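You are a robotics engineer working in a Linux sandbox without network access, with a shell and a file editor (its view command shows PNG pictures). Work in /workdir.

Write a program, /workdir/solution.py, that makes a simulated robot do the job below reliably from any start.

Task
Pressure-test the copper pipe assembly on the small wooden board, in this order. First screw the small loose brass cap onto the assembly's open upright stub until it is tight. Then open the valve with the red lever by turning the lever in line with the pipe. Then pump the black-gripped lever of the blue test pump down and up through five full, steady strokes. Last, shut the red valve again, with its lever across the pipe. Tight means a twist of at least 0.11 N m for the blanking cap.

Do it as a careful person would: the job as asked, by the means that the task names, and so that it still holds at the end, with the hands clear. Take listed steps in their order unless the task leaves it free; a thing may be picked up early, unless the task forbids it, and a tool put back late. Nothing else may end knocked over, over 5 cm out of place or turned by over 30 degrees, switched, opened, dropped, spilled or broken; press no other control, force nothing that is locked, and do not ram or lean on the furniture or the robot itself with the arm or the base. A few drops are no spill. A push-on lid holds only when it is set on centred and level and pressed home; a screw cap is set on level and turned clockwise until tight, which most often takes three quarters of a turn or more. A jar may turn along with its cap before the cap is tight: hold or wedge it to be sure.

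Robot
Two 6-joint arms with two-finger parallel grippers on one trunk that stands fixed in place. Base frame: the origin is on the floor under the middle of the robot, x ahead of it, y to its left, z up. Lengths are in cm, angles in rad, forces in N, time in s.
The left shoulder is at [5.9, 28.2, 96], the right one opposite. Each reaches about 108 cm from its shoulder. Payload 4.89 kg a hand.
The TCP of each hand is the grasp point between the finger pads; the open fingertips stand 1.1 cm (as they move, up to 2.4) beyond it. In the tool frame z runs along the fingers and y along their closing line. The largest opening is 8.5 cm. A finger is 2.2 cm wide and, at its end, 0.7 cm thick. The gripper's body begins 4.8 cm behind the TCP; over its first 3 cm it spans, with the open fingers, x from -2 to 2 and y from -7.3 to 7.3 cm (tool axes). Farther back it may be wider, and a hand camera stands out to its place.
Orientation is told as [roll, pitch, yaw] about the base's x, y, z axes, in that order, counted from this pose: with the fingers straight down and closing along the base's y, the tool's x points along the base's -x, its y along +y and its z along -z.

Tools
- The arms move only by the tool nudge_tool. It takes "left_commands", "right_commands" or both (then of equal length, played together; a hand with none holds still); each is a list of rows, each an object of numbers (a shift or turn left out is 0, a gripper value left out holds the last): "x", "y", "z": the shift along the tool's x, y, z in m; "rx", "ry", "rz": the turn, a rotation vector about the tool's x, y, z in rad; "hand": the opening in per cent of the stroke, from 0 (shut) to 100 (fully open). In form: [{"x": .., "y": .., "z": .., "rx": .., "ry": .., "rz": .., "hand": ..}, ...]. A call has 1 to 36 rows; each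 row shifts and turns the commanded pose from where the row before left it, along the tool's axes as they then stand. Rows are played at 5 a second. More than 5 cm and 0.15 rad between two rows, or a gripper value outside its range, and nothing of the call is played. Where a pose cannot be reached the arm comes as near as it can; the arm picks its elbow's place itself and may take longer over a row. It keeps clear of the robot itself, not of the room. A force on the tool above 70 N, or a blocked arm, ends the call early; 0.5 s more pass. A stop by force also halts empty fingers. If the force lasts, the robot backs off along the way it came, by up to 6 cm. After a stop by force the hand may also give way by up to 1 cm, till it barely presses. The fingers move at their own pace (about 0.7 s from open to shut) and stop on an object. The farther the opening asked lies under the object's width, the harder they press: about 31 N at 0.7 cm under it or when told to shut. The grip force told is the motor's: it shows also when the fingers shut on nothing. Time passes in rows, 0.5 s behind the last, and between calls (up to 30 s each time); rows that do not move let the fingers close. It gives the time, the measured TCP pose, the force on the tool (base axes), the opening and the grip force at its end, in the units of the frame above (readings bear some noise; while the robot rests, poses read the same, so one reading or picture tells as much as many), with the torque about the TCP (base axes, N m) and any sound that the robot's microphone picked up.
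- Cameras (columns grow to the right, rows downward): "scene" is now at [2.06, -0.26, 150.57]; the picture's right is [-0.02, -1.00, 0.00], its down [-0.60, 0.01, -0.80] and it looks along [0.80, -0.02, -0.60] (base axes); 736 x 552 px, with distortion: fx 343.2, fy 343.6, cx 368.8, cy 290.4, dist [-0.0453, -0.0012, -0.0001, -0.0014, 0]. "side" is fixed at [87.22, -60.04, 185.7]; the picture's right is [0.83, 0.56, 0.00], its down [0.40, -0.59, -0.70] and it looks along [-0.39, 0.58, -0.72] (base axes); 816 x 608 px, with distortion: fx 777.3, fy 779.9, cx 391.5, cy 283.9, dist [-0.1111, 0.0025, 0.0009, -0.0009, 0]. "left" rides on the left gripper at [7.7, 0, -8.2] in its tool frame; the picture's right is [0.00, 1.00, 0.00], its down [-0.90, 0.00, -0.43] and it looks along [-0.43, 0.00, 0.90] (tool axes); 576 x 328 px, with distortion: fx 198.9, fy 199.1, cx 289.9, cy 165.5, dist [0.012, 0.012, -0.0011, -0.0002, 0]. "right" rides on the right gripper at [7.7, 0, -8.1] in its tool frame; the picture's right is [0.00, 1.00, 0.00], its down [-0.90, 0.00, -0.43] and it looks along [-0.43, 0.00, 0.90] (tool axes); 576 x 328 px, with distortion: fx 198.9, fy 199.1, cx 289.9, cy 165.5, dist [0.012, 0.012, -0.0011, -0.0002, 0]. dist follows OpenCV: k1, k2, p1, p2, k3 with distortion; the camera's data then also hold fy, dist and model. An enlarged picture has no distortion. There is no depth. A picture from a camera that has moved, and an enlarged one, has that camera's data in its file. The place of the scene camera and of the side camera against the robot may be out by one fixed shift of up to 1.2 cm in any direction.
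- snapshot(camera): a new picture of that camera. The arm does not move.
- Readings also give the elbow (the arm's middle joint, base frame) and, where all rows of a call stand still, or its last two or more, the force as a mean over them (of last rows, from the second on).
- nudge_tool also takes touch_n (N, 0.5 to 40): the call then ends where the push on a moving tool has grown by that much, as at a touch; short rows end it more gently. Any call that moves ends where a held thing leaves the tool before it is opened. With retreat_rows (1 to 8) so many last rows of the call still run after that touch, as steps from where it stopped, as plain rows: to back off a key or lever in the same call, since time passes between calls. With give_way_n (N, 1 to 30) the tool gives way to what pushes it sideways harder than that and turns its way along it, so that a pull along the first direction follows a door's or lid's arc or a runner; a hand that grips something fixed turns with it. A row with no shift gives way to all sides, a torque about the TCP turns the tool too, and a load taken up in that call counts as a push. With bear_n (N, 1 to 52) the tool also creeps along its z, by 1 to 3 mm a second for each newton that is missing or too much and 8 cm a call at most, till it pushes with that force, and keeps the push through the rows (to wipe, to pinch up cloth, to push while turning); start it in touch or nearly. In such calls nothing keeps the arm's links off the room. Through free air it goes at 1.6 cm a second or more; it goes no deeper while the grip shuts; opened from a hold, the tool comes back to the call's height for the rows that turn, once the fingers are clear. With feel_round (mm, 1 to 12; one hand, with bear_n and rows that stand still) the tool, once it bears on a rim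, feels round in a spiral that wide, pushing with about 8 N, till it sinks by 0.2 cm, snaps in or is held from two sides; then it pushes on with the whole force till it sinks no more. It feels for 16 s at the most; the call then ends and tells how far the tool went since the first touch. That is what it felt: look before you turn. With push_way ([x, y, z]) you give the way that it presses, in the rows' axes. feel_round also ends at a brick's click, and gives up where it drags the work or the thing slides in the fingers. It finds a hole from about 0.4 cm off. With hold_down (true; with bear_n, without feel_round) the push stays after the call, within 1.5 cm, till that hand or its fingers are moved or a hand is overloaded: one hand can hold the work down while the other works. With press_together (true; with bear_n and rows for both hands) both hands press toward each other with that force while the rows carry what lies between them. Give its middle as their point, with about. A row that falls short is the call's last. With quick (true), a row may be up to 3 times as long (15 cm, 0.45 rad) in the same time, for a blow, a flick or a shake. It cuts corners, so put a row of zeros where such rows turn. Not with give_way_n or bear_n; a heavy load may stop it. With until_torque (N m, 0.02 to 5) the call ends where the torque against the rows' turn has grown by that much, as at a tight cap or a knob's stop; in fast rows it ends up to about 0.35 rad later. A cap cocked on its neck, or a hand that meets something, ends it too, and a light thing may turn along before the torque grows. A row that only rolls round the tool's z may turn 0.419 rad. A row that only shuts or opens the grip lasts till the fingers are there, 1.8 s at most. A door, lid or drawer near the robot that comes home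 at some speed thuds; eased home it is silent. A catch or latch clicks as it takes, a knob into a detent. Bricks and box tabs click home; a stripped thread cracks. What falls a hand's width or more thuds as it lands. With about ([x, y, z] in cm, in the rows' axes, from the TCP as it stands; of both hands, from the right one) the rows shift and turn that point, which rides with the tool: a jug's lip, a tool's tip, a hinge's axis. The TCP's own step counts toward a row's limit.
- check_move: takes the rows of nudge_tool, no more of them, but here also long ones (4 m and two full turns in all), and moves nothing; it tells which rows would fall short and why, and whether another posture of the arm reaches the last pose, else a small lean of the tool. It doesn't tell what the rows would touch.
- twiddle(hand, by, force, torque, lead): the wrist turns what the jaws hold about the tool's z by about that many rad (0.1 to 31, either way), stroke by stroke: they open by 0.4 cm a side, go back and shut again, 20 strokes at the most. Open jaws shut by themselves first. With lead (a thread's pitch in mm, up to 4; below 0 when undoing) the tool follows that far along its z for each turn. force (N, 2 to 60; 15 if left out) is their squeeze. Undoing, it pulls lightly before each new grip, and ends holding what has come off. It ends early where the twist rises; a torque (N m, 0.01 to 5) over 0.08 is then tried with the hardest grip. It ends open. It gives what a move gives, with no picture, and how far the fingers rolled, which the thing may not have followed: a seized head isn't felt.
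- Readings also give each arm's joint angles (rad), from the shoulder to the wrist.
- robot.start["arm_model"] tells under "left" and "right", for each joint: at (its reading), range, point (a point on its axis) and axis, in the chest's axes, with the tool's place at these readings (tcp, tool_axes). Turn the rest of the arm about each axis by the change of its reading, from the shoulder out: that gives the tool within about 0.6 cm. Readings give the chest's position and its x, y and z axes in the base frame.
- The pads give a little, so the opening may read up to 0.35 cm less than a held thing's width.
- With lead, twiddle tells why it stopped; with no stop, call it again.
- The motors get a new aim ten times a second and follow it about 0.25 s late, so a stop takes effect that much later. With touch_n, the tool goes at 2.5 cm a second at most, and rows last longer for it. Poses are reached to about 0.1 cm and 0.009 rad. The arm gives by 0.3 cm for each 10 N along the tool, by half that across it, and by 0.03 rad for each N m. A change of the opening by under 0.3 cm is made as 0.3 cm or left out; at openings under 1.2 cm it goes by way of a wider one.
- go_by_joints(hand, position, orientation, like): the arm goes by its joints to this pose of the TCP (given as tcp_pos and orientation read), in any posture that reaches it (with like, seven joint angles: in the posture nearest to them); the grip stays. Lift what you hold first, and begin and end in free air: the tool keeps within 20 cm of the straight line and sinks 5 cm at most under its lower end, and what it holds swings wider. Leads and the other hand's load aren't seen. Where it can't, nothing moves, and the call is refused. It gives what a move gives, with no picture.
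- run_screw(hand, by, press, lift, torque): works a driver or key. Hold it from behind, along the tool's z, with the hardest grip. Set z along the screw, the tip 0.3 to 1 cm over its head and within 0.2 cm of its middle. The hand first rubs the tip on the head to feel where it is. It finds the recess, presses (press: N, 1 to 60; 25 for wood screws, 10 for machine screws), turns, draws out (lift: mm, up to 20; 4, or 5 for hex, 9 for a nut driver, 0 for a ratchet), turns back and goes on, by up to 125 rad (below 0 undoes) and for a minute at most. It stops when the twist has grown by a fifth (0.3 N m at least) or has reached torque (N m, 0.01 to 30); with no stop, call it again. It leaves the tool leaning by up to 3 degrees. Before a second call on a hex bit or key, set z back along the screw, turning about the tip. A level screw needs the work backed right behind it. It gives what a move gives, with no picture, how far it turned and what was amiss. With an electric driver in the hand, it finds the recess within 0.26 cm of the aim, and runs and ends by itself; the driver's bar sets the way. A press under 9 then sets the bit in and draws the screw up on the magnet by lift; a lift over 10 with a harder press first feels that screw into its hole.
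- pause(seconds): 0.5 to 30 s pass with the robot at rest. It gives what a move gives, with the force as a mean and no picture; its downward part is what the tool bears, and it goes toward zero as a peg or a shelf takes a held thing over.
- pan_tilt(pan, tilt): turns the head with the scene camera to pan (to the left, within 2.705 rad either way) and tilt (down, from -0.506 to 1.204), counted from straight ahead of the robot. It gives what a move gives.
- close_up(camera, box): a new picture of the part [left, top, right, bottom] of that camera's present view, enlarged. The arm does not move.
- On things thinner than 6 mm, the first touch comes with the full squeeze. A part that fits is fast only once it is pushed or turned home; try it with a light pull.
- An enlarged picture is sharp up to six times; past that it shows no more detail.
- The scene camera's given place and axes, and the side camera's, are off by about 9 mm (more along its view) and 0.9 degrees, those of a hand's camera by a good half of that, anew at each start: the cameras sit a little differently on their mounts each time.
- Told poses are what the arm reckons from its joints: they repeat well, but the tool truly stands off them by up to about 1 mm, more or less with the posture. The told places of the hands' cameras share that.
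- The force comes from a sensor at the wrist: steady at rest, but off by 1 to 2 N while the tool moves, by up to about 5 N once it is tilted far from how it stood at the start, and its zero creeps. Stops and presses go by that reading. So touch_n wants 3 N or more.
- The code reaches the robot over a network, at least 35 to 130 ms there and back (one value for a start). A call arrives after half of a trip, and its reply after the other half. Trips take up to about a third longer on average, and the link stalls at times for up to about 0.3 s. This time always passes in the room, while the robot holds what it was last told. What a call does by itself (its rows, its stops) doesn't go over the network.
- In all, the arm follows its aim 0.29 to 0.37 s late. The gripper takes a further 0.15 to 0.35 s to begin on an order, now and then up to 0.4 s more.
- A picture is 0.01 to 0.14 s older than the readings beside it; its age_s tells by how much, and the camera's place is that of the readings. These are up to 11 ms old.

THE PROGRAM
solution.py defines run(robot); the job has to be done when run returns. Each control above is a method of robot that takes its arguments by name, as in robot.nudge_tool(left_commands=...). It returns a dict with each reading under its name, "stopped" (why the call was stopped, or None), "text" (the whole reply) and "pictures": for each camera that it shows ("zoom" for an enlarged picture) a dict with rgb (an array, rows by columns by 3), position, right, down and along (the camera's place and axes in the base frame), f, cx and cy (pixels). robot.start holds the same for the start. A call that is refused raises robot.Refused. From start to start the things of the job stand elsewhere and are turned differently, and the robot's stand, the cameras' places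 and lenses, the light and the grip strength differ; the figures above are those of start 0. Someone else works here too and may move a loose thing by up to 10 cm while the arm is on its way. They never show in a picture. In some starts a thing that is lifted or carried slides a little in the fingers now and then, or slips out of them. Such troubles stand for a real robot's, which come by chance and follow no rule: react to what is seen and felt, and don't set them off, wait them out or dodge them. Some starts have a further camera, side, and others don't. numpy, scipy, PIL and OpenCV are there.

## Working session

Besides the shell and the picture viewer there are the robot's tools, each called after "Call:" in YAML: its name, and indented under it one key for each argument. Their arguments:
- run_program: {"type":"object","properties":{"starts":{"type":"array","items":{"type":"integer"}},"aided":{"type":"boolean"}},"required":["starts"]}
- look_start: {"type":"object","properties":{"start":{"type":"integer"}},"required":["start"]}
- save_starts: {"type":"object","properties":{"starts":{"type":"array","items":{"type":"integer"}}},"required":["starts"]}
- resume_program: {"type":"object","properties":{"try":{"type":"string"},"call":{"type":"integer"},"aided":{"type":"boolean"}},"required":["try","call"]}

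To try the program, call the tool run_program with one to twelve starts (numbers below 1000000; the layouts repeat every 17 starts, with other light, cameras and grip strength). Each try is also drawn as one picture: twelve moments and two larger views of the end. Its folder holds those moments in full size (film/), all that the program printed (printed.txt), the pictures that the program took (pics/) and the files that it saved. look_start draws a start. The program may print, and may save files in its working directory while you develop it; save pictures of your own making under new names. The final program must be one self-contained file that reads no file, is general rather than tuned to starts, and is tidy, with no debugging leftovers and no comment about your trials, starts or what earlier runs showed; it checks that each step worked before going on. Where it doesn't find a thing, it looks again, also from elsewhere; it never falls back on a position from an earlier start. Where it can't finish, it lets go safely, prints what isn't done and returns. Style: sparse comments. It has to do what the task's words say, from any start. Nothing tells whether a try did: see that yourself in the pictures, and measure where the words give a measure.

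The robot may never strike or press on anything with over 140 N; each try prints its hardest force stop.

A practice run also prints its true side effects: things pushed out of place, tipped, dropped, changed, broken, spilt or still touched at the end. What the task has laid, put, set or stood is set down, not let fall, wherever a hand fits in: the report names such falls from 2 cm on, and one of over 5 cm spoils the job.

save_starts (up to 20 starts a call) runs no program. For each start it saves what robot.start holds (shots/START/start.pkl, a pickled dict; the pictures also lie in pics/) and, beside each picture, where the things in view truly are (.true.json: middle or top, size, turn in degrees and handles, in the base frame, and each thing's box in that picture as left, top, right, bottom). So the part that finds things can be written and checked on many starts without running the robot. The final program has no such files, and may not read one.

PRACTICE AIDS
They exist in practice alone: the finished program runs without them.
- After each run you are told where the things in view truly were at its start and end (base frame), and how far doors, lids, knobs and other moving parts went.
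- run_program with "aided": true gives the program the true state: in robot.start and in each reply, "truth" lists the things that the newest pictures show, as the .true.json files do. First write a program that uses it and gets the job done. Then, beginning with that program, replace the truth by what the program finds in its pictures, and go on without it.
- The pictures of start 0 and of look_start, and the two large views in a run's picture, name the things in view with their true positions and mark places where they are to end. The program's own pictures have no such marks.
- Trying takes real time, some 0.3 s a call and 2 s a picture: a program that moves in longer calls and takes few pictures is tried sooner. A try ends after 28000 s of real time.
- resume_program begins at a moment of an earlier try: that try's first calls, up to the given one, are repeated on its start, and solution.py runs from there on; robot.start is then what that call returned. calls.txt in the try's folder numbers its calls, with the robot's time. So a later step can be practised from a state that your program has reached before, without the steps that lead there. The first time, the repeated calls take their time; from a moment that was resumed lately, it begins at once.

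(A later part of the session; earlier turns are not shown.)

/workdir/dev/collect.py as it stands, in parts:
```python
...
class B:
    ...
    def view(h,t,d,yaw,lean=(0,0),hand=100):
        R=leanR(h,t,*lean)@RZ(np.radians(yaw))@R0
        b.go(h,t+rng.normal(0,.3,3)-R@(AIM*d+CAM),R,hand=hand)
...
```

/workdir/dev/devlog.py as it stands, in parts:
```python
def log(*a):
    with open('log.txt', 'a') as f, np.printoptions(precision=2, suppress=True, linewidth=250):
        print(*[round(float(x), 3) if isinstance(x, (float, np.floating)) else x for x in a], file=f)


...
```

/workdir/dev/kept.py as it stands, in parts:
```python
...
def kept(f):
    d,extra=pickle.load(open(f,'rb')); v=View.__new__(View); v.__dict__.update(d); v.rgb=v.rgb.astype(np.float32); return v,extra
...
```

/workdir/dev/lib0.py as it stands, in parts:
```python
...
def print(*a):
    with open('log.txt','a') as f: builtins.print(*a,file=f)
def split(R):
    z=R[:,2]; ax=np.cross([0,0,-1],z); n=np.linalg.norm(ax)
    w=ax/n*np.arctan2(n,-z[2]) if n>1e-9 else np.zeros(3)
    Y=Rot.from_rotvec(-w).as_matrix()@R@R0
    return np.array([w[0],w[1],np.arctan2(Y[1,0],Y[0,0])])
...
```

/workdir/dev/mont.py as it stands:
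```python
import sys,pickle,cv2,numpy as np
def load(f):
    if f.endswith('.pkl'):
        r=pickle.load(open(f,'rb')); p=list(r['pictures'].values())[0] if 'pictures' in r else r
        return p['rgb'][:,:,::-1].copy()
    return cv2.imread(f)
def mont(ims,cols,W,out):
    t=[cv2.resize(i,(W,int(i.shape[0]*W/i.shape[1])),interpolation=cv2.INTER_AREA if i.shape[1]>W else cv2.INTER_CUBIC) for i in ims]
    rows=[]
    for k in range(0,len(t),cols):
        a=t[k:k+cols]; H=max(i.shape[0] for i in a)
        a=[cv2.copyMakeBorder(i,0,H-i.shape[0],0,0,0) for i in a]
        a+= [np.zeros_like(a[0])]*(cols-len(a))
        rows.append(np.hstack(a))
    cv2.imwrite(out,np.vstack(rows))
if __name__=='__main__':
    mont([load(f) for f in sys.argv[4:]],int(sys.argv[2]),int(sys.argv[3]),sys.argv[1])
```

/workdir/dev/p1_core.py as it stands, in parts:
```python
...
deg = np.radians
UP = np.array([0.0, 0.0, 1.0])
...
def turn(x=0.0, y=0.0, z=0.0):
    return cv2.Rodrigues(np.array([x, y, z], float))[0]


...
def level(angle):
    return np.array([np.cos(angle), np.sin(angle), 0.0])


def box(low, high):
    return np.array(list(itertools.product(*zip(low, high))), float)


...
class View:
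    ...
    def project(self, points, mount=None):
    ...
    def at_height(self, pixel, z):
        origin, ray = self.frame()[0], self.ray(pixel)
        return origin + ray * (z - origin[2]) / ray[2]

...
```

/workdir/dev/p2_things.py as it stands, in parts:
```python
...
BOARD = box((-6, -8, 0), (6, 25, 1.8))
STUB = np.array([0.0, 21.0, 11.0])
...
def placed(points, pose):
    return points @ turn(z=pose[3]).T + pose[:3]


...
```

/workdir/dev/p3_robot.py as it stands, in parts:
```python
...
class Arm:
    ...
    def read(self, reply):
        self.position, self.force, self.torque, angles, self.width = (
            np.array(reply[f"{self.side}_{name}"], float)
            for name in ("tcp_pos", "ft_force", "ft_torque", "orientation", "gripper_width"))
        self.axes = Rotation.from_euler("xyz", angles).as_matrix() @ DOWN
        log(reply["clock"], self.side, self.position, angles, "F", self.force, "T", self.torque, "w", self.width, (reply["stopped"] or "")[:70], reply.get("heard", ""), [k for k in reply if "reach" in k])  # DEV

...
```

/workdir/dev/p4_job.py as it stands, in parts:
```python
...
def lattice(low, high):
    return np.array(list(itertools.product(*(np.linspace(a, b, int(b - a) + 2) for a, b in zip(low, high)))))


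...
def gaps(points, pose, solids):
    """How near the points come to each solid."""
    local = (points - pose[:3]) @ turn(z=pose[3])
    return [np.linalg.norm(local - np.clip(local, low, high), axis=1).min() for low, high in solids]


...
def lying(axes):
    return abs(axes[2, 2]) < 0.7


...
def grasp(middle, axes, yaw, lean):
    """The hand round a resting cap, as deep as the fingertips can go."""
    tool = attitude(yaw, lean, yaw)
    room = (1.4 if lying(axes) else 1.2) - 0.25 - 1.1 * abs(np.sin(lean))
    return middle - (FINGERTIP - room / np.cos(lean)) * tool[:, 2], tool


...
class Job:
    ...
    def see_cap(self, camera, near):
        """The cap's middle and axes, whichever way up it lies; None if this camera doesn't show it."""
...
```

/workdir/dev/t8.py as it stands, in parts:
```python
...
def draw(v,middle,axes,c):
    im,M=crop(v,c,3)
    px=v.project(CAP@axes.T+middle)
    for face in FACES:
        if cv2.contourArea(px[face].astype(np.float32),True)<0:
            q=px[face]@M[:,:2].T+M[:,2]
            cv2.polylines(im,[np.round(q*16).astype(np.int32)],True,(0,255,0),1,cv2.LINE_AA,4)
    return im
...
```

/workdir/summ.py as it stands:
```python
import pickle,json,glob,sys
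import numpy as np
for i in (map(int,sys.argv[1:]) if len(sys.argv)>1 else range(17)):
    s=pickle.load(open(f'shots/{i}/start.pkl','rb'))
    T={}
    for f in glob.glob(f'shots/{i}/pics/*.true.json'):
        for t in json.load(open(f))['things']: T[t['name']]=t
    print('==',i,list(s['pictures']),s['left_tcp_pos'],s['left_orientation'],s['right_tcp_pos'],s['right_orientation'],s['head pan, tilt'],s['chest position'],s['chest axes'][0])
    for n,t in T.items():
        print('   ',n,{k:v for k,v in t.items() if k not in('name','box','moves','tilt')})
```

```bash
cd /workdir/dev; cat p4_job.py
```

```text
from p3_robot import *  # DEV


# ---------------------------------------------------------------- room for the hand

ASSEMBLY_BRASS = [((-1.8, -3.2, 3.2), (1.8, 3.2, 7.4)), ((-8.6, 9.2, 3.2), (-1.5, 12.8, 7.4)),
                  ((-1.3, 19.7, 8.2), (1.3, 22.3, 11))]
ASSEMBLY_SOLIDS = ASSEMBLY_BRASS + [((-6, -8, 0), (6, 25, 1.8)), ((-1.3, -14, 0), (1.3, 22.2, 6.2)),
                                    ((-7.7, -0.8, 7.6), (1, 0.8, 8.6)), ((-5.8, 3.3, 7.6), (-4.2, 12, 8.6))]
PUMP_SOLIDS = [((-26, -10.5, 0), (10, 10.5, 14)), ((-37, -2, 14), (4, 8, 40))]


def lattice(low, high):
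    return np.array(list(itertools.product(*(np.linspace(a, b, int(b - a) + 2) for a, b in zip(low, high)))))


HALF_HAND = np.vstack([lattice((-1.1, 2.3, -0.5), (1.1, 3.1, 2.2)), lattice((-1.4, 2, -2.5), (1.4, 4.5, -0.5)),
                       lattice((-2, 1.5, -7.8), (2, 6, -2.5)), lattice((-4.3, 0, -24), (4.3, 4.3, -7.8)),
                       lattice((4, 0, -11), (10, 3.5, -6.5))])
HAND = np.vstack([HALF_HAND, HALF_HAND * [1, -1, 1]])


def gaps(points, pose, solids):
    """How near the points come to each solid."""
    local = (points - pose[:3]) @ turn(z=pose[3])
    return [np.linalg.norm(local - np.clip(local, low, high), axis=1).min() for low, high in solids]


# ---------------------------------------------------------------- the job

FINGERTIP = 2.25
CAP_OPENING = 55
THREAD_START, SEATED = 1.65, 1.2
SNUG = 0.27  # N m, well over the 0.11 that counts as tight
STROKES = 5


def lying(axes):
    return abs(axes[2, 2]) < 0.7


def flats(axes):
    """A yaw at which the jaws lie flat on a resting cap, and the step to the next such yaw."""
    return (heading(axes[:, 2]), deg(90)) if lying(axes) else (heading(axes[:, 0]), deg(60))


def same_cap(first, second):
    """Whether two sightings (middle, axes) agree."""
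    spin = wrap(heading(first[1][:, 0]) - heading(second[1][:, 0]), deg(60))
    return np.linalg.norm(first[0] - second[0]) < 1 and first[1][:, 2] @ second[1][:, 2] > 0.98 and abs(spin) < deg(8)


def grasp(middle, axes, yaw, lean):
    """The hand round a resting cap, as deep as the fingertips can go."""
    tool = attitude(yaw, lean, yaw)
    room = (1.4 if lying(axes) else 1.2) - 0.25 - 1.1 * abs(np.sin(lean))
    return middle - (FINGERTIP - room / np.cos(lean)) * tool[:, 2], tool


def grasps(middle, axes):
    """Grasps with their costs: square from above, or for cramped places leaning, skewed or off-centre."""
    first, step = flats(axes)
    for yaw, lean, skew, shift in itertools.product(np.arange(0, deg(359), step), deg(np.arange(-45, 46, 15)),
                                                    deg([0, 20, -20]), (0, 0.8, -0.8)):
        position, tool = grasp(middle, axes, first + yaw + skew, lean)
        # Held with the camera over its closed end, a lying cap is hard to turn toward the robot.
        awkward = lying(axes) and yaw == 0
        cost = 10 * abs(lean) + 10 * abs(skew) + 4 * abs(shift) + 2 * awkward
        yield cost, position + shift * level(first + yaw + skew), tool


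class Job:
    def __init__(self, robot):
        self.robot = robot
        self.head = Camera(robot, "scene")
        self.arms = self.fitter, self.pumper = Arm(robot, "left"), Arm(robot, "right")
        self.assembly = self.pump = self.spot = None
        self.held = None  # the cap's offset and axes in the fitter's tool frame
        self.missed = []  # tool axes of the grasps that failed since the last good one

    # ------------------------------------------------------------ finding things

    def head_looks(self):
        yield self.head
        for arm in self.arms:
            arm.park()
        for pan, tilt in (0, 0.65), (0.5, 0.7), (-0.5, 0.7), (0, 1.0), (0, 0.3), (1.1, 0.7), (-1.1, 0.7):
            self.robot.pan_tilt(pan=pan, tilt=tilt)
            yield self.head

    def search(self, finder, name):
        for camera in self.head_looks():
            view = camera.photo()
            found = finder(view)
            if found is not None:
                return found, view
        raise Failure(f"the {name} is not in sight")

    def survey(self):
        rough, view = self.search(find_assembly, "pipe assembly")
        self.pump, _ = self.search(lambda picture: find_pump(picture, rough[2]), "pump")
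        log("rough", rough, self.pump)  # DEV
        if self.pump[1] > rough[1]:
            self.pumper, self.fitter = self.arms
        self.assembly = self.measure_assembly(rough)
        self.pump[:3] += self.assembly[:3] - rough[:3]
        # The measured assembly is the landmark that corrects the head camera's mount.
        _, match = fit(assembly_model, self.assembly, [1e-3] * 5, [view], [5, 4, 3, 2, 1.5, 1, 0.6], True)
        log("head", match, self.head.mount)  # DEV

    def measure_assembly(self, pose):
        """Fit the assembly from all round and from close over the stub, which also calibrates the hand camera."""
        arm = self.fitter
        for attempt in range(3):
            arm.face(placed([-6, 10, 7.4], pose), 32, yaw=deg(25) * attempt)
            views = [arm.camera.photo()]
            seen = find_assembly(views[0])
            pose = pose if seen is None else seen
            for yaw, lean in (0, 30), (-50, 15), (70, 20):
                arm.face(placed([-2, 10, 7.4], pose), 26, deg(yaw), deg(lean))
                views.append(arm.camera.zoom(placed(box((-9, -4, 5), (5, 24, 10)), pose)))
            spread = [2, 2, 2, 0.1, 0.05]
            pose, _ = fit(lambda p: assembly_model(p)[:2], pose, spread, views, [1.5, 1.5, 1, 0.6, 0.4], True)
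            pose, match = fit(assembly_model, pose, spread, views, [0.8, 0.6, 0.4, 0.3], True)
            log("assembly", pose, match.mean(0))  # DEV
            if match.mean() < 0.35:
                continue
            stub = placed(STUB, pose)
            for yaw in 90, -90:
                arm.travel(stub + 6 * UP, attitude(arm.bearing(stub) + deg(yaw)))
                views.append(arm.camera.zoom(stub + box((-3, -3, -3), (3, 3, 3))))
            pose, match = fit(assembly_model, pose, spread, views, [0.6, 0.4, 0.3, 0.3, 0.2, 0.2, 0.15], True)
            log("assembly", pose, match.mean(0), match[-2:, 3:], arm.camera.mount)  # DEV
            if match.mean() > 0.4 and match[-2:, 3:].mean() > 0.5:
                return pose
        raise Failure("the pipe assembly cannot be measured")

    def resting_places(self, view, pixel):
        """Where a cap that shows at this pixel may rest: on the bench, the board or the stub."""
        places = []
        for height, solid in (0, None), (1.8, BOARD), (STUB[2], STUB[None]):
            place = view.at_height(pixel, self.assembly[2] + height + 1.2) - 1.2 * UP
            if solid is None or gaps(place[None], self.assembly, [(solid.min(0), solid.max(0))])[0] < 1.2:
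                places.append(place)
        return places

    def loose_brass(self, view, near):
        """Pixels of cap-sized brass patches that are no part of the fittings, the nearest first."""
        mask = brass_mask(view)
        for low, high in ASSEMBLY_BRASS:
            corners = np.clip(view.project(placed(box(low, high), self.assembly)), -5000, 5000)
            cv2.fillConvexPoly(mask, cv2.convexHull(corners.astype(np.int32)), 0)
        found = []
        for pixel, area in blobs(mask, 12):
            if view.ray(pixel)[2] < -0.25:
                places = self.resting_places(view, pixel)
                sized = any(0.25 < area / covers(view, CAP + place) < 1.6 for place in places)
                if sized and np.linalg.norm(places[0] - self.fitter.shoulder) < 105:
                    found.append((min(np.linalg.norm(place - near) for place in places), pixel))
        return [pixel for _, pixel in sorted(found, key=lambda item: item[0])]

    def see_cap(self, camera, near):
        """The cap's middle and axes, whichever way up it lies; None if this camera doesn't show it."""
        photo = camera.photo()
        lies = [(1.2, turn(z=deg(yaw)) @ turn(x=roll)) for yaw in (0, 20, 40) for roll in (0, np.pi)]
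        lies += [(1.4, turn(z=deg(yaw)) @ turn(x=np.pi / 2)) for yaw in range(0, 360, 30)]
        for pixel in self.loose_brass(photo, near)[:5]:
            places = self.resting_places(photo, pixel)
            view = camera.zoom(places[-1] + box((-3, -3, -1), (3, 3, 4)), photo)
            guesses = [(place + height * UP, axes) for place in places for height, axes in lies]
            score, middle, axes = best_cap(view, guesses, [1, 1, 0.1, 1e-3, 1e-3, 0.3])
            log("see", camera.name, score, middle, axes[:, 2], np.degrees(heading(axes[:, 0])))  # DEV
            keep("see", view, places)  # DEV
            if score > 0.5:
                return middle, axes
        return None

    def cap_looks(self, near):
        arm = self.fitter
        arm.face(near, 34)
        yield arm.camera
        yield from self.head_looks()
        for x, y, yaw in (-8, 22, 0), (4, 20, 110), (4, 0, -110), (-12, -5, 0), (-8, 42, 0), (10, 10, 150):
            arm.face(placed([x, y, 0], self.assembly), 38, deg(yaw))
            yield arm.camera

    def find_cap(self, near):
        arm = self.fitter
        for camera in self.cap_looks(near):
            cap = self.see_cap(camera, near)
            if cap and camera is self.head:
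                for yaw in 0, 90, -90:
                    arm.face(cap[0], 30, deg(yaw))
                    closer = self.see_cap(arm.camera, cap[0])
                    if closer:
                        return closer
            elif cap:
                return cap
        raise Failure("the cap is not in sight")

    def look_at_held_cap(self):
        """Update where the cap sits between the fingers. False if it doesn't show there."""
        arm = self.fitter
        middle, axes = arm.position + arm.axes @ self.held[0], arm.axes @ self.held[1]
        view = arm.camera.zoom(middle + box((-2.2, -2.2, -3), (2.2, 2.2, 2.2)))
        guesses = [(middle + slide * arm.axes[:, 2], turn(*deg(tilt) * arm.axes[:, 1]) @ axes)
                   for slide in (0, 0.5, 1.0, 1.5) for tilt in (0, -15, 15)]
        score, middle, axes = best_cap(view, guesses, [0.3, 0.3, 0.3, 0.08, 0.08, 0.08])
        log("held", score, (middle - arm.position) @ arm.axes, middle, axes[:, 2])  # DEV
        keep("held", view, (arm.position, arm.axes))  # DEV
        if score < 0.4:
            return False
        offset, axis = (middle - arm.position) @ arm.axes, axes[:, 2] @ arm.axes
        self.held = offset * [1, 0, 1], turn(y=np.arctan2(-axis[0], -axis[2])) @ DOWN
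        return True

    # ------------------------------------------------------------ handling the cap

    def holding(self):
        if self.held and not 2.1 < self.fitter.width < 3.4:
            self.held = None
        return self.held is not None

    def roomiest(self, options):
        """Of the (cost, position, axes) options, the cheapest that leaves the hand room and is in reach."""
        arm, ranked = self.fitter, []
        for cost, position, axes in options:
            points = position + HAND @ axes.T
            over_bench = points[HAND[:, 2] < -2, 2].min() - self.assembly[2] - 0.5
            room = np.array([over_bench, *gaps(points, self.assembly, ASSEMBLY_SOLIDS),
                             *gaps(points, self.pump, PUMP_SOLIDS)])
            roll = abs(arm.lean_and_yaw(position, axes)[2] - arm.bearing(position))
            tried = sum(np.trace(axes.T @ missed) > 2.8 for missed in self.missed)
            if room.min() > 0.1 and roll < deg(165):
                ranked.append((cost + roll / 2 + 8 * np.maximum(1 - room, 0).sum() + 4 * tried, position, axes))
        for _, position, axes in sorted(ranked, key=lambda option: option[0])[:30]:
            if arm.reaches((position - 8 * axes[:, 2], axes), (position, axes)):
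                return position, axes
        raise Failure("there is no room for the hand at the cap")

    def carrying_height(self, position):
        return np.array([*position[:2], max(position[2], self.assembly[2] + STUB[2] + 4.7)])

    def take(self, cap, position, axes):
        """Grip the cap at this pose, if a last look from close by shows it unmoved. False if it isn't held."""
        arm, hover = self.fitter, position - 6 * axes[:, 2]
        above = self.carrying_height(hover)
        if arm.travel(above, axes, hand=CAP_OPENING) and arm.move(hover, step=0.5, touch_n=5):
            arm.settle()
            seen = self.see_cap(arm.camera, cap[0])
            if seen and same_cap(cap, seen) and arm.move(position + seen[0] - cap[0], step=0.5, touch_n=5):
                arm.grip(0)
                first, step = flats(seen[1])
                squared = turn(z=wrap(heading(-axes[:, 0]) - first, step)) @ seen[1]
                self.held = (seen[0] - arm.position) @ arm.axes * [1, 0, 1], arm.axes.T @ squared
        if self.holding():
            self.missed.clear()
            return True
        self.missed.append(axes)
        self.withdraw()
        return False

    def withdraw(self):
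        arm = self.fitter
        self.held = None
        arm.grip(CAP_OPENING)
        arm.back_off(5)
        arm.move(self.carrying_height(arm.aim))

    def put_down(self, tools):
        """Set the held cap on its spot on the bench with one of the (cost, tool axes), and let go."""
        arm = self.fitter
        offset, axes = self.held
        options = [(cost, self.spot - tool @ offset - (CAP @ (tool @ axes)[2]).min() * UP, tool) for cost, tool in tools]
        position, tool = self.roomiest(options)
        drawn = arm.aim - 3.5 * arm.aim_axes[:, 2]
        start, end = drawn, position + 3.5 * UP
        if np.linalg.norm(start - end) > 6:
            start, end = self.carrying_height(start), self.carrying_height(end)
        upright = [attitude(arm.lean_and_yaw(*pose)[2]) for pose in ((start, arm.aim_axes), (end, tool))]
        legs = [(drawn, arm.aim_axes), (start, arm.aim_axes), (start, upright[0]),
                (end, upright[1]), (end, tool), (position + 1.5 * UP, tool)]
        if arm.play(arm.path(legs, step=1.5)):
            arm.move(position - 0.5 * UP, step=0.3, touch_n=4)
        self.withdraw()

    def set_aside(self):
        """Put the held cap down the same way up; one on its side with the closed end toward the robot."""
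        arm = self.fitter
        if not self.holding():
            return self.withdraw()
        axes = arm.aim_axes @ self.held[1]
        spins = deg(np.arange(-180, 180, 20))
        if lying(axes):
            wanted = arm.bearing(self.spot) + np.pi - heading(axes[:, 2])
            self.put_down([(3 * abs(spin), turn(z=wanted + spin) @ arm.aim_axes) for spin in spins])
        else:
            tool = turn(*-leaning(axes[:, 2] * np.sign(axes[2, 2]))) @ arm.aim_axes
            self.put_down([(abs(spin), turn(z=spin) @ tool) for spin in spins])

    def tipping_grasp(self, middle, axes):
        """The grasp from which tip_over brings the closed end a quarter turn up; None if the cap lies badly for it."""
        bearing = self.fitter.bearing(middle)
        off = wrap(heading(-axes[:, 2]) - bearing) if lying(axes) else wrap(heading(axes[:, 0]) - bearing, deg(60))
        if abs(off) > deg(35) or np.linalg.norm(middle - self.spot) > 4:
            return None
        return grasp(middle, axes, bearing + off, -deg(25))

    def tip_over(self):
        yaws = self.fitter.bearing(self.spot) + deg([135, -135])
        self.put_down([(0, attitude(yaw, deg(52), yaw)) for yaw in yaws])

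    def set_on_stub(self):
        """Carry the cap over the stub, see how it sits in the fingers, and lower it level till it touches."""
        arm, stub = self.fitter, placed(STUB, self.assembly)
        tool = attitude(arm.bearing(stub) + deg(125))
        start, above = self.carrying_height(arm.aim), self.carrying_height(stub)
        across = level(self.assembly[3]) * np.sign(level(self.assembly[3]) @ (arm.shoulder - stub))
        beside = above + across * np.clip((start - stub) @ across, 0, 12)
        if not arm.play(arm.path([(start, arm.aim_axes), (beside, tool), (above, tool)], step=2)):
            return False
        arm.settle()
        if not self.holding() or not self.look_at_held_cap():
            return False
        offset, axis = self.held[0], arm.axes @ self.held[1][:, 2]
        if axis[2] < np.cos(deg(10)):
            return False
        tool = turn(*-leaning(axis)) @ arm.axes
        contact = stub + THREAD_START * UP - tool @ offset
        if not arm.move(contact + 1.2 * UP, tool):
            return False
        touched = not arm.move(contact - 0.9 * UP, step=0.25, touch_n=4)
        log("touch", touched, arm.position - contact)  # DEV
        return touched and self.holding()

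    def twist(self, angle, step=deg(8), **options):
        """Turn the held cap clockwise about its axis. False if the turn was stopped."""
        arm = self.fitter
        middle = arm.aim + arm.aim_axes @ self.held[0]
        spins = np.linspace(0, -angle, int(np.ceil(abs(angle) / step)) + 1)[1:]
        return arm.play([swung(arm.aim, arm.aim_axes, middle, spin * UP) for spin in spins], **options)

    def on_thread(self):
        """Pull lightly at the cap, and come back."""
        arm = self.fitter
        start, ease = arm.aim, 0.05 * np.clip(arm.force[2], 0, 8)
        arm.move(start + (ease + 0.35) * UP, step=0.25)
        arm.feel()
        fast = self.holding() and arm.force[2] < -3
        arm.move(start + ease * UP)
        return fast

    def regrip(self):
        """Let go of the cap on the stub, wind the wrist back by whole flats, and grip it again."""
        arm, stub = self.fitter, placed(STUB, self.assembly)
        arm.grip(CAP_OPENING)
        yaw = arm.lean_and_yaw(arm.position, arm.axes)[2]
        yaw += deg(60) * ((arm.bearing(stub) + deg(135) - yaw) // deg(60))
        arm.travel(stub + 5 * UP, attitude(yaw))
        arm.move(stub + (SEATED + 1.45) * UP)
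        arm.feel()
        slack = arm.torque[2]
        arm.grip(0)
        self.held = np.array([0, 0, 1.35]), DOWN
        return slack

    def start_thread(self):
        """Give the cap that rests on the stub its first turn. One that binds this early is crossed: wind it back."""
        arm = self.fitter
        start = heading(arm.aim_axes[:, 0])
        if self.twist(deg(240), bear_n=6, until_torque=0.3):
            return self.on_thread()
        if self.holding():
            back = (start - heading(arm.axes[:, 0]) + deg(20)) % (2 * np.pi)
            self.twist(-back)
        return False

    def tighten(self):
        """Screw the cap home, then snug it up till the wrist feels the twist at rest. False if it doesn't."""
        arm = self.fitter
        for _ in range(4):
            slack = self.regrip()
            if not self.holding() or not self.twist(deg(200), step=deg(6), bear_n=4, until_torque=0.3):
                break
        for _ in range(20):
            arm.feel()
            log("twist", arm.torque[2] - slack)  # DEV
            if not self.holding():
                break
            if arm.torque[2] - slack > SNUG:
                return True
            self.twist(deg(0.6))
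        return False

    def cap_is_seated(self):
        arm, stub = self.fitter, placed(STUB, self.assembly)
        seat = stub + SEATED * UP
        for yaw in deg([0, 70, -70]):
            arm.travel(stub + 9 * UP, attitude(arm.bearing(stub) + yaw), hand=100)
            view = arm.camera.zoom(stub + box((-3, -3, -2), (3, 3, 4)))
            guesses = [(seat, turn(z=spin)) for spin in deg([0, 20, 40])]
            score, middle, axes = best_cap(view, guesses, [0.1, 0.1, 0.3, 0.05, 0.05, 0.3])
            log("seated", score, middle - stub, axes[:, 2])  # DEV
            if score > 0.5 and np.linalg.norm(middle - seat) < 0.3 and axes[2, 2] > np.cos(deg(6)):
                return True
        return False

    def cap_the_stub(self):
        """Each round takes the cap as it lies and brings it one step on: to its spot, upright, or onto the stub."""
        arm, stub = self.fitter, placed(STUB, self.assembly)
        board = placed(BOARD[::2].mean(0), self.assembly)
        near = board - 8 * level(arm.bearing(board))
        for _ in range(20):
            middle, axes = cap = self.find_cap(near)
            if self.spot is None:
                self.spot = np.array([*middle[:2], self.assembly[2]])
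            upright = axes[2, 2] > 0.5
            tipping = None if upright or self.missed else self.tipping_grasp(*cap)
            taken = self.take(cap, *(tipping or self.roomiest(grasps(*cap))))
            if taken and tipping:
                self.tip_over()
            elif taken:
                fit_to_screw = upright and arm.axes[2, 2] < -np.cos(deg(5))
                started = fit_to_screw and middle[2] > stub[2] and self.on_thread()
                if started or fit_to_screw and self.set_on_stub() and self.start_thread():
                    tight = self.tighten()
                    self.withdraw()
                    if tight and self.cap_is_seated():
                        return
                else:
                    self.set_aside()
            near = np.array([*arm.position[:2], self.assembly[2]])
        raise Failure("the cap could not be screwed on")

    # ------------------------------------------------------------ the valve

    def lever_pose(self, angle, aside=0.0, back=0.0):
        """The hand astride the red lever."""
        pivot, yaw = self.assembly[:3], self.assembly[3]
        bearing = self.fitter.bearing(pivot)
        middle = bearing + wrap(yaw + OPEN / 2 - bearing, np.pi)
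        axes = attitude(middle + angle - OPEN / 2, deg(12), bearing + np.pi)
        return pivot + turn(z=yaw + angle) @ [-5, aside, 8.2] - (1.65 + back) * axes[:, 2], axes

    def lever_angle(self):
        view = self.fitter.camera.zoom(placed(box((-9, -9, 8), (2, 2, 9)), self.assembly))
        angles = deg(np.arange(-14, 105, 2))
        spine = np.array([[-radius, 0, 8.5] for radius in range(2, 8)])
        pixels = view.project(np.array([placed(spine @ turn(z=angle).T, self.assembly) for angle in angles]))
        redness = view.sample(pixels, red_mask(view).astype(np.float32)).mean(1)
        if redness.max() < 0.4:
            return None
        guess = angles[redness > redness.max() - 0.05].mean()
        (angle,), match = fit(lambda x: assembly_model([*self.assembly[:4], *x])[:1], [guess], [0.1], [view],
                              [0.6, 0.4, 0.2])
        log("lever", np.degrees(guess), np.degrees(angle), match)  # DEV
        return angle

    def turn_valve(self, goal):
        arm, angle = self.fitter, OPEN - goal
        for attempt in range(5):
            arm.travel(*self.lever_pose(angle, back=6), hand=30)
            seen = self.lever_angle()
            if seen is None:
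                arm.face(placed([-3, -3, 8], self.assembly), 24)
                seen = self.lever_angle()
            need(seen is not None, "the red lever is not in sight")
            if abs(seen - goal) < deg(3):
                return
            angle = float(np.clip(seen, SHUT, OPEN))
            arm.travel(*self.lever_pose(angle, back=3), hand=30)
            if arm.move(*self.lever_pose(angle), step=0.5, touch_n=6):
                way, gap = np.sign(goal - seen), (arm.width - 1.6) / 2
                easing = goal - way * min(deg(8), abs(goal - angle))
                if arm.play([self.lever_pose(a, -way * gap) for a in np.linspace(angle, easing, 17)[1:]]):
                    last = np.linspace(easing, goal + way * deg(8), 13)[1:]
                    arm.play([self.lever_pose(a, -way * gap) for a in last], touch_n=6)
                    arm.move(*self.lever_pose(goal))
                    angle = goal
            arm.back_off(6)
        raise Failure("the red lever does not reach its end")

    # ------------------------------------------------------------ the pump

    def measure_pump(self):
        arm, pose = self.pumper, self.pump
        for attempt in range(3):
            target = placed(GRIP.mean(0) + [5.5, 0, -2.4], pose)
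            arm.face(target, 30 + 4 * attempt, 0, deg(25))
            views = [arm.camera.photo()]
            pose, _ = fit(pump_model, pose, [2, 2, 1, 0.05], views, [3, 2.5, 2, 1.5, 1])
            lever = placed(np.vstack([GRIP, PUMP_PIVOT + box((-3, -3, -3), (3, 3, 3))]), pose)
            views.append(arm.camera.zoom(lever, views[0]))
            for way in -1, 1:
                arm.face(target, 26 + 4 * attempt, way * deg(50), deg(35), way * deg(35))
                views.append(arm.camera.zoom(lever))
            pose, match = fit(pump_model, pose, [2, 2, 2, 0.05], views, [1.5, 1.5, 1, 1, 0.6, 0.5, 0.4, 0.3, 0.2], True)
            log("pump", pose, match.mean(0), arm.camera.mount)  # DEV
            if match.mean() > 0.45 and match[:, 0].mean() > 0.45:
                self.pump = pose
                return
        raise Failure("the pump cannot be measured")

    def handle_pose(self, angle, back=0.0):
        """The hand on the pump's grip, with the lever pressed down by an angle."""
        yaw, handle = self.pump[3], placed(GRIP.mean(0), self.pump)
        bearing = self.pumper.bearing(handle)
        axes = attitude(bearing + wrap(yaw - bearing, np.pi), deg(10), yaw + np.pi)
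        return swung(handle - back * axes[:, 2], axes, placed(PUMP_PIVOT, self.pump), angle * level(yaw - np.pi / 2))

    def half_stroke(self, start, end):
        """One smooth sweep of the lever. False if the hand lost the grip or didn't get there."""
        arm = self.pumper
        shares = (1 - np.cos(np.linspace(0, np.pi, 13)[1:])) / 2
        swept = arm.play([self.handle_pose(start + (end - start) * share) for share in shares])
        miss = np.linalg.norm(arm.position - self.handle_pose(np.clip(end, 0, PUMP_TRAVEL))[0])
        log("miss", miss)  # DEV
        return swept and miss < 1 and abs(arm.width - 2.7) < 0.4

    def needle(self):
        """Where the gauge's red needle shows, in cm across the view; None if it doesn't."""
        dial = placed([2.6, 5.1, 23.2], self.pump)
        view = self.pumper.camera.zoom(dial + box((-3, -3, -3), (3, 3, 3)))
        keep("gauge", view, dial)  # DEV
        rows, columns = np.nonzero(red(view.rgb) > 25)
        offsets = (np.column_stack([columns, rows]) - view.project(dial)) / view.scale(dial)
        offsets = offsets[np.linalg.norm(offsets, axis=1) < 2.5]
        log("needle", len(offsets), offsets.mean(0))  # DEV
        return offsets.mean(0) if len(offsets) > 10 else None

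    def work_handle(self, wanted):
        """Take the grip, make up to so many strokes and let go at the top. Returns how many were made."""
        arm, made, bottom = self.pumper, 0, PUMP_TRAVEL + deg(1)
        if arm.move(*self.handle_pose(0), step=0.5, touch_n=8):
            arm.grip(0)
            while made < wanted and abs(arm.width - 2.7) < 0.4 and self.half_stroke(0, bottom):
                made += 1
                if not self.half_stroke(bottom, 0):
                    break
            arm.move(*self.handle_pose(0))
            arm.grip(80)
        arm.travel(*self.handle_pose(0, back=7))
        return made

    def pump_up(self):
        arm, strokes, needles = self.pumper, 0, []
        self.fitter.park()
        for _ in range(3):
            self.measure_pump()
            arm.travel(*self.handle_pose(0, back=7), hand=80)
            needles.append(self.needle())
            strokes += self.work_handle(STROKES - strokes)
            if strokes == STROKES:
                break
        before, after = needles[0], self.needle()
        arm.park()
        need(strokes == STROKES, f"only {strokes} full strokes were made")
        need(before is None or after is None or np.linalg.norm(after - before) > 0.25, "the gauge shows no pressure")

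    # ------------------------------------------------------------ the end

    def stand_clear(self):
        if self.holding():
            with contextlib.suppress(Failure, self.robot.Refused):
                self.set_aside()
        for arm in self.arms:
            with contextlib.suppress(self.robot.Refused):
                arm.park()


def run(robot):
    job = Job(robot)
    steps = [("find the assembly and the pump", job.survey),
             ("screw the cap on tight", job.cap_the_stub),
             ("open the red valve", lambda: job.turn_valve(OPEN)),
             ("pump five strokes", job.pump_up),
             ("shut the red valve", lambda: job.turn_valve(SHUT))]
    try:
        while steps:
            steps[0][1]()
            steps.pop(0)
    except (Failure, robot.Refused) as reason:
        print(f"Stopped: {reason}. Not done: {'; '.join(name for name, _ in steps)}.")
    else:
        print("The pressure test is done.")
    job.stand_clear()
```

```bash
cd /workdir/dev; ls ../runs | tail -30; ls ../runs/018_start20; python summ.py ../runs/018_*; cat kept.py t8.py t11.py
```

```text
010_start6
010_start7
010_start8
010_start9
011_start3
012_start3
013_start3
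013_start5
014_start3
014_start5
014_start6
015_start11
015_start12
015_start13
015_start14
015_start15
015_start16
015_start4
015_start8
016_start12
017_start17
017_start3
017_start5
018_start18
018_start19
018_start20
018_start21
018_start22
018_start23
019_start5
01_see.pkl
02_see.pkl
03_see.pkl
04_see.pkl
05_see.pkl
06_see.pkl
07_see.pkl
08_see.pkl
09_see.pkl
10_see.pkl
11_see.pkl
12_see.pkl
13_see.pkl
14_see.pkl
15_see.pkl
16_see.pkl
17_see.pkl
18_see.pkl
19_see.pkl
20_see.pkl
21_see.pkl
22_see.pkl
23_see.pkl
24_see.pkl
25_see.pkl
26_see.pkl
27_see.pkl
calls.txt
film
film.png
log.txt
pics
printed.txt
solution.py
== ../runs/018_start18
U(-14.0,7.0,1.2) ok 
 DROP[-0.8 -0.4] L-46(-5.2,23.5,3.2) ok L178(-13.9,7.0,1.4) ok U(-14.0,6.8,1.2) ok 
 DROP[-1.9 -0. ] head:L28(-21.6,19.2,1.4) ok L28(-21.6,19.3,1.5) L158(-14.0,6.8,1.4) ok U(-14.1,7.0,1.2) ok 
 DROP[-1.7 -0.2] I(-12.3,20.4,1.3) ok I(-13.9,6.9,1.2) ok L24(-14.6,7.4,1.4) ok L78(-13.9,7.0,1.4) ok L158(-13.9,7.0,1.4) ok U(-14.0,6.8,1.2) ok 
 DROP[-3.8  0.3] L-94(-3.9,18.8,3.2) ok L-141(-13.9,7.0,1.4) ok L157(-13.8,6.9,1.4) ok U(-14.0,6.9,1.2) ok held 0.657[0.12 0.08 1.3 ] touch True [-0.09  0.02  0.3 ] T-0.08 T0.27 T0.61 seated 0.918
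== ../runs/018_start19
U(-13.9,7.0,1.2) ok 
 DROP[-4.4 -0. ] U(-3.8,21.1,3.0) ok U(-13.8,7.0,1.2) ok 
 DROP[-1.5  0.7] L-79(-4.1,18.9,3.2) ok L-122(-13.7,6.9,1.4) ok L157(-13.9,7.1,1.4) ok U(-13.8,6.9,1.2) ok 
 DROP[-3.5  0.4] U(-3.0,21.2,3.0) ok U(-13.7,6.9,1.2) ok 
 DROP[-2.9 -0.2] L-80(-2.9,20.1,3.2) ok L-121(-13.9,7.2,1.4) ok L157(-13.9,7.1,1.4) ok U(-13.9,7.0,1.2) ok held 0.735[ 0.13 -0.15  1.38] touch True [-0.13 -0.07 -0.09] T-0.09 T0.17 T0.42 seated 0.843
== ../runs/018_start20
U(-13.9,7.0,1.2) ok 
 DROP[-1.5 -0. ] L-9(-7.3,22.1,1.4) ok L-119(-13.9,7.0,1.4) ok L158(-13.8,7.0,1.4) ok U(-14.1,6.9,1.2) ok 
 DROP[-1.2  0.2] I(-10.1,28.3,1.2) ok I(-13.9,7.1,1.2) ok L22(-14.1,6.1,1.4) ok L78(-14.0,7.1,1.4) ok L158(-13.9,7.0,1.4) ok U(-14.1,6.8,1.2) ok 
 DROP[-0.4  0.3] U(-0.6,21.3,12.2) L-4(5.1,21.9,3.2) s=0.371 L-117(8.2,20.9,1.4) s=0.336 head:U(-0.7,21.1,12.1) I(1.8,24.2,1.2) s=0.515
== ../runs/018_start21
U(-13.9,7.0,1.2) ok 
 DROP[-1.1  0.2] head:U(-20.3,27.8,1.2) ok U(-20.1,27.8,1.2) BUMP[-20.   27.8   6.6] ok U(-20.1,27.8,1.2) 
 DROP[-1.4 -0.4] L126(-2.9,17.1,3.2)
== ../runs/018_start22
U(-14.0,7.0,1.2) ok SLIP[-13.   8.  16.] 
 DROP[-0.6  0.7] U(-14.0,7.1,1.2) ok 
 DROP[-1.4 -0. ] L2(-10.4,20.6,1.4) ok L161(-13.9,7.3,1.4) ok U(-14.1,7.0,1.2) ok 
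 DROP[-1.4  0.3] U(-4.2,22.2,3.0) ok U(-13.8,7.2,1.2) ok 
 DROP[-1.2  0.1] U(-11.3,11.1,1.2) ok U(-13.7,7.1,1.2) ok held 0.649[-0.3  -0.07  1.97] touch True [-0.04 -0.04  0.03] T-0.17 T-0.01 T0.56 seated 0.744
== ../runs/018_start23
U(-13.9,7.0,1.2) ok 
 DROP[-1.2 -0. ] I(-15.9,21.0,1.2) s=0.627 ok I(-13.9,7.0,1.2) ok L26(-14.5,7.3,1.4) ok L-116(-13.9,7.0,1.4) ok L160(-13.8,6.9,1.4) ok U(-13.9,6.9,1.2) ok 
 DROP[-1.   0.2] L24(-9.2,16.7,1.4) ok L161(-13.8,6.9,1.4) ok U(-14.0,6.9,1.2) ok 
 DROP[-1.2  0.1] L40(-8.1,17.4,1.4) ok L160(-13.7,6.9,1.4) ok U(-14.0,6.9,1.2) ok 
 DROP[-0.6  0.3] U(-0.6,21.2,12.2) ok held 0.707[0.12 0.07 1.27] touch True [0.03 0.02 0.02] T-0.08 T0.25 T0.45 seated 0.889
import pickle,numpy as np,glob,sys
from p4_job import *
import p4_job,p3_robot
p4_job.log=p3_robot.log=lambda *a:None
def kept(f):
    d,extra=pickle.load(open(f,'rb')); v=View.__new__(View); v.__dict__.update(d); v.rgb=v.rgb.astype(np.float32); return v,extra
def crop(v,c,r,W=240):
    px=v.project(c); s=v.scale(c)*r
    M=np.array([[W/2/s,0,W/2-px[0]*W/2/s],[0,W/2/s,W/2-px[1]*W/2/s]])
    return cv2.warpAffine(v.rgb.clip(0,255).astype(np.uint8)[:,:,::-1],M,(W,W),flags=cv2.INTER_CUBIC),M
if __name__=='__main__':
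    from mont import mont
    ims=[]
    for f in sorted(glob.glob(sys.argv[1]+'/*_see.pkl')):
        v,pl=kept(f); im,_=crop(v,pl[0]+1.2*UP,3); cv2.putText(im,f.split('/')[-1][:2],(4,16),0,.6,(255,255,255)); ims.append(im)
    mont(ims,7,240,'/workdir/pics/a.png')
from kept import *
from mont import mont
import time
FACES=[np.arange(6)[::-1],np.arange(12,18)]+[k+np.array([i,(i+1)%6,(i+1)%6+6,i+6]) for k in (0,6) for i in range(6)]
def patchy(view,corners):
    pixels=view.project(corners); bright=view.rgb.sum(-1)
    inset=np.ones((2*int(0.07*view.scale(corners[0]))+3,)*2,np.uint8)
    odd=[]
    for face in FACES:
        if cv2.contourArea(pixels[face].astype(np.float32),True)<0:
            m=cv2.fillConvexPoly(np.zeros(bright.shape,np.uint8),np.round(pixels[face]).astype(np.int32),1)
            v=bright[cv2.erode(m,inset)>0]
            if len(v): odd.append(np.minimum(np.abs(np.log(v/np.median(v))),0.3))
    return np.concatenate(odd).mean()
def draw(v,middle,axes,c):
    im,M=crop(v,c,3)
    px=v.project(CAP@axes.T+middle)
    for face in FACES:
        if cv2.contourArea(px[face].astype(np.float32),True)<0:
            q=px[face]@M[:,:2].T+M[:,2]
            cv2.polylines(im,[np.round(q*16).astype(np.int32)],True,(0,255,0),1,cv2.LINE_AA,4)
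    return im
if __name__=='__main__':
  ims=[]
  lies = [(1.2, turn(z=deg(yaw)) @ turn(x=roll)) for yaw in (0, 20, 40) for roll in (0, np.pi)]
  lies += [(1.4, turn(z=deg(yaw)) @ turn(x=np.pi / 2)) for yaw in range(0, 360, 30)]
  for run in ['012_start3','014_start3','014_start5','014_start6']:
    for f in sorted(glob.glob(f'../runs/{run}/*_see.pkl')):
        v,pl=kept(f); t=time.time()
        fits=[fit_cap(v, place + height * UP, axes, [1, 1, 0.1, 1e-3, 1e-3, 0.3]) for place in pl for height,axes in lies]
        fits=[(m,m+5*(p:=patchy(v,CAP@a.T+c)),p,c,a) for m,c,a in fits]
        fits.sort(key=lambda x:-x[0]); b=fits[0]
        o=[x for x in fits if x[4][:,2]@b[4][:,2]<.9][0]
        tag=run[1:3]+run[-1]+'/'+f.split('/')[-1][:2]
        print(tag,'%.2f m%.2f p%.3f'%b[:3],b[3].round(1),b[4][:,2].round(2),'| %.2f m%.2f p%.3f'%o[:3],o[4][:,2].round(1),'%.1fs'%(time.time()-t))
        im=draw(v,b[3],b[4],pl[0]+1.2*UP); cv2.putText(im,tag,(4,16),0,.6,(255,255,255)); ims.append(im)
  mont(ims,10,190,'/workdir/pics/a.png')
from kept import *
import sys
pose=np.array([75,3,90,0,0.]); sh=np.array([5.9,28.2,96])
LO=np.array([s[0] for s in ASSEMBLY_SOLIDS]); HI=np.array([s[1] for s in ASSEMBLY_SOLIDS])
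def room(position,axes):
    p=position+HAND@axes.T-pose[:3]
    g=np.linalg.norm(p[:,None]-np.clip(p[:,None],LO,HI),axis=2).min()
    return min(g,p[HAND[:,2]<-2,2].min()-.5)
class A: shoulder=sh
A.bearing=Arm.bearing; A.lean_and_yaw=Arm.lean_and_yaw; arm=A()
def feasible(middle,axes,leans,skews,shifts,roll):
    first,step=(heading(axes[:,2]),90) if lying(axes) else (heading(axes[:,0]),60)
    for lean,skew,shift,yaw in itertools.product(leans,skews,shifts,range(0,360,step)):
        p,t=grasp(middle,axes,first+deg(yaw+skew),deg(lean)); p=p+shift*level(first+deg(yaw+skew))
        if abs(arm.lean_and_yaw(p,t)[2]-arm.bearing(p))<deg(roll) and room(p,t)>.1: return True
    return False
rng=np.random.default_rng(0); S=[]
while len(S)<300:
    x,y=rng.uniform(-13,6),rng.uniform(0,28); z=1.8 if (-6<x<6 and -8<y<25) else 0
    ly=rng.random()<.6; ax=turn(z=rng.uniform(0,6.28))@turn(x=np.pi/2*ly); c=np.array([x,y,z+(1.39 if ly else 1.2)])
    p=c+CAP@ax.T*.98
    if (np.linalg.norm(p[:,None]-np.clip(p[:,None],LO,HI),axis=2)==0).any(): continue
    S.append((c+pose[:3],ax))
for name,o in dict(now=((0,15,-15,30,-30),(0,),(0,),165),lean=((0,15,-15,30,-30,45,-45),(0,),(0,),165),shift=((0,15,-15,30,-30,45,-45),(0,),(0,.8,-.8),165),all=((0,15,-15,30,-30,45,-45),(0,20,-20),(0,.8,-.8),165),roll=((0,15,-15,30,-30,45,-45),(0,20,-20),(0,.8,-.8),181)).items():
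    S=[s for s in S if not feasible(*s,*o)]; print(name,len(S))
for c,a in S: print((c-pose[:3]).round(1),a[:,2].round(1))
```

```bash
cd /workdir/dev; cp p4_job.py p4_job.bak1; python - <<'E'
s=open('p4_job.py').read()
def rep(a,b):
    global s
    assert s.count(a)==1,(s.count(a),a)
    s=s.replace(a,b)
rep('''ASSEMBLY_BRASS = [((-1.8, -3.2, 3.2), (1.8, 3.2, 7.4)), ((-8.6, 9.2, 3.2), (-1.5, 12.8, 7.4)),
                  ((-1.3, 19.7, 8.2), (1.3, 22.3, 11))]
ASSEMBLY_SOLIDS = ASSEMBLY_BRASS + [((-6, -8, 0), (6, 25, 1.8)), ((-1.3, -14, 0), (1.3, 22.2, 6.2)),
                                    ((-7.7, -0.8, 7.6), (1, 0.8, 8.6)), ((-5.8, 3.3, 7.6), (-4.2, 12, 8.6))]
''','''BOARD_SOLID = (BOARD.min(0), BOARD.max(0))
ASSEMBLY_BRASS = [((-1.6, -3, 3.2), (1.6, 3, 7.4)), ((-8.4, 9.6, 3.2), (-1.5, 12.4, 6.4)),
                  ((-6, 10, 6.4), (-4, 12, 7.6)), ((-1.2, 19.8, 8.2), (1.2, 22.2, 11))]
ASSEMBLY_SOLIDS = ASSEMBLY_BRASS + [BOARD_SOLID, ((-1.2, -14, 0), (1.2, 22.2, 6.1)),
                                    ((-7.7, -0.8, 7.6), (1, 0.8, 8.6)), ((-5.8, 3.3, 7.6), (-4.2, 12, 8.6))]
''')
rep('''                       lattice((4, 0, -11), (10, 3.5, -6.5))])''','''                       lattice((4, 0, -11), (10, 3.5, -6.5)), lattice((-6, 0, -11), (-3, 2.5, -7))])''')
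rep('''    for yaw, lean, skew, shift in itertools.product(np.arange(0, deg(359), step), deg(np.arange(-45, 46, 15)),
                                                    deg([0, 20, -20]), (0, 0.8, -0.8)):
        position, tool = grasp(middle, axes, first + yaw + skew, lean)
        # Held with the camera over its closed end, a lying cap is hard to turn toward the robot.
        awkward = lying(axes) and yaw == 0
        cost = 10 * abs(lean) + 10 * abs(skew) + 4 * abs(shift) + 2 * awkward
        yield cost, position + shift * level(first + yaw + skew), tool
''','''    skews = deg([0, 20, -20, 35, -35] if lying(axes) else [0, 20, -20])
    shifts = np.array([(0, 0, 0), (0.8, 0, 0), (-0.8, 0, 0), (0, 0.5, 0), (0, -0.5, 0)])
    for yaw, lean, skew, shift in itertools.product(np.arange(0, deg(359), step), deg(np.arange(-45, 46, 15)),
                                                    skews, shifts):
        position, tool = grasp(middle, axes, first + yaw + skew, lean)
        # Held with the camera over its closed end, a lying cap is hard to turn toward the robot.
        awkward = lying(axes) and yaw == 0
        cost = 10 * abs(lean) + 10 * abs(skew) + 4 * shift.any() + 2 * awkward
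        yield cost, position + turn(z=first + yaw + skew) @ shift, tool
''')
rep('''        places = []
        for height, solid in (0, None), (1.8, BOARD), (STUB[2], STUB[None]):
            place = view.at_height(pixel, self.assembly[2] + height + 1.2) - 1.2 * UP
            if solid is None or gaps(place[None], self.assembly, [(solid.min(0), solid.max(0))])[0] < 1.2:
                places.append(place)
        return places
''','''        stub, places = placed(STUB, self.assembly), []
        low, middle, high = (view.at_height(pixel, self.assembly[2] + z + 1.2) - 1.2 * UP for z in (0, 1.8, STUB[2]))
        if gaps(low[None], self.assembly, [BOARD_SOLID])[0] > 0.2:
            places.append(low)
        if gaps(middle[None], self.assembly, [BOARD_SOLID])[0] < 1.2:
            places.append(middle)
        if np.linalg.norm(high - stub) < 2.5:
            places += [stub, (stub + high) / 2]
        return places
''')
rep('''            corners = np.clip(view.project(placed(box(low, high), self.assembly)), -5000, 5000)
''','''            fitting = box(np.add(low, [-0.3, -0.3, 0]), np.add(high, [0.3, 0.3, 0]))
            corners = np.clip(view.project(placed(fitting, self.assembly)), -5000, 5000)
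''')
rep('''            view = camera.zoom(places[-1] + box((-3, -3, -1), (3, 3, 4)), photo)
''','''            view = camera.zoom(np.vstack([place + box((-3, -3, -1), (3, 3, 4)) for place in places]), photo)
''')
open('p4_job.py','w').write(s)
E
cat > t12.py <<'E'
from kept import *
from t8 import draw
from mont import mont
import re,time
run='../runs/018_start20'
A=[l for l in open(run+'/log.txt') if l.startswith('assembly')][-1]
A=np.array(re.findall(r'\[([-\d. e+]+)\]',A)[0].split(),float)
job=Job.__new__(Job); job.assembly=A
class F: shoulder=np.array([5.9,28.2,96])
job.fitter=F
ims=[]
for f in sorted(glob.glob(run+'/*_see.pkl'))[-5:]:
    v,pl=kept(f)
    class C:
        name='x'
        def photo(s): return v
        def zoom(s,*a): return v
    p4_job.keep=lambda *a:None
    p4_job.log=lambda *a:print('   ',round(a[2],2),(a[3]-A[:3]).round(2),a[4].round(1))
    t=time.time(); r=job.see_cap(C(),placed(STUB,A)); print(f,time.time()-t)
    if r: ims.append(draw(v,*r,r[0]))
mont(ims,5,240,'/workdir/pics/a.png')
E
python t12.py
```

```text
    0.91 [-0.58 21.29 12.21] [0. 0. 1.]
../runs/018_start20/23_see.pkl 1.3608381748199463
    0.89 [-0.59 21.26 12.22] [-0.  0.  1.]
../runs/018_start20/24_see.pkl 1.7360827922821045
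    0.92 [-0.58 21.3  12.2 ] [0. 0. 1.]
../runs/018_start20/25_see.pkl 1.2977123260498047
    0.88 [-0.72 21.13 12.18] [0. 0. 1.]
../runs/018_start20/26_see.pkl 1.5520246028900146
    0.9 [-0.61 21.31 12.22] [-0. -0.  1.]
../runs/018_start20/27_see.pkl 1.7087223529815674
```

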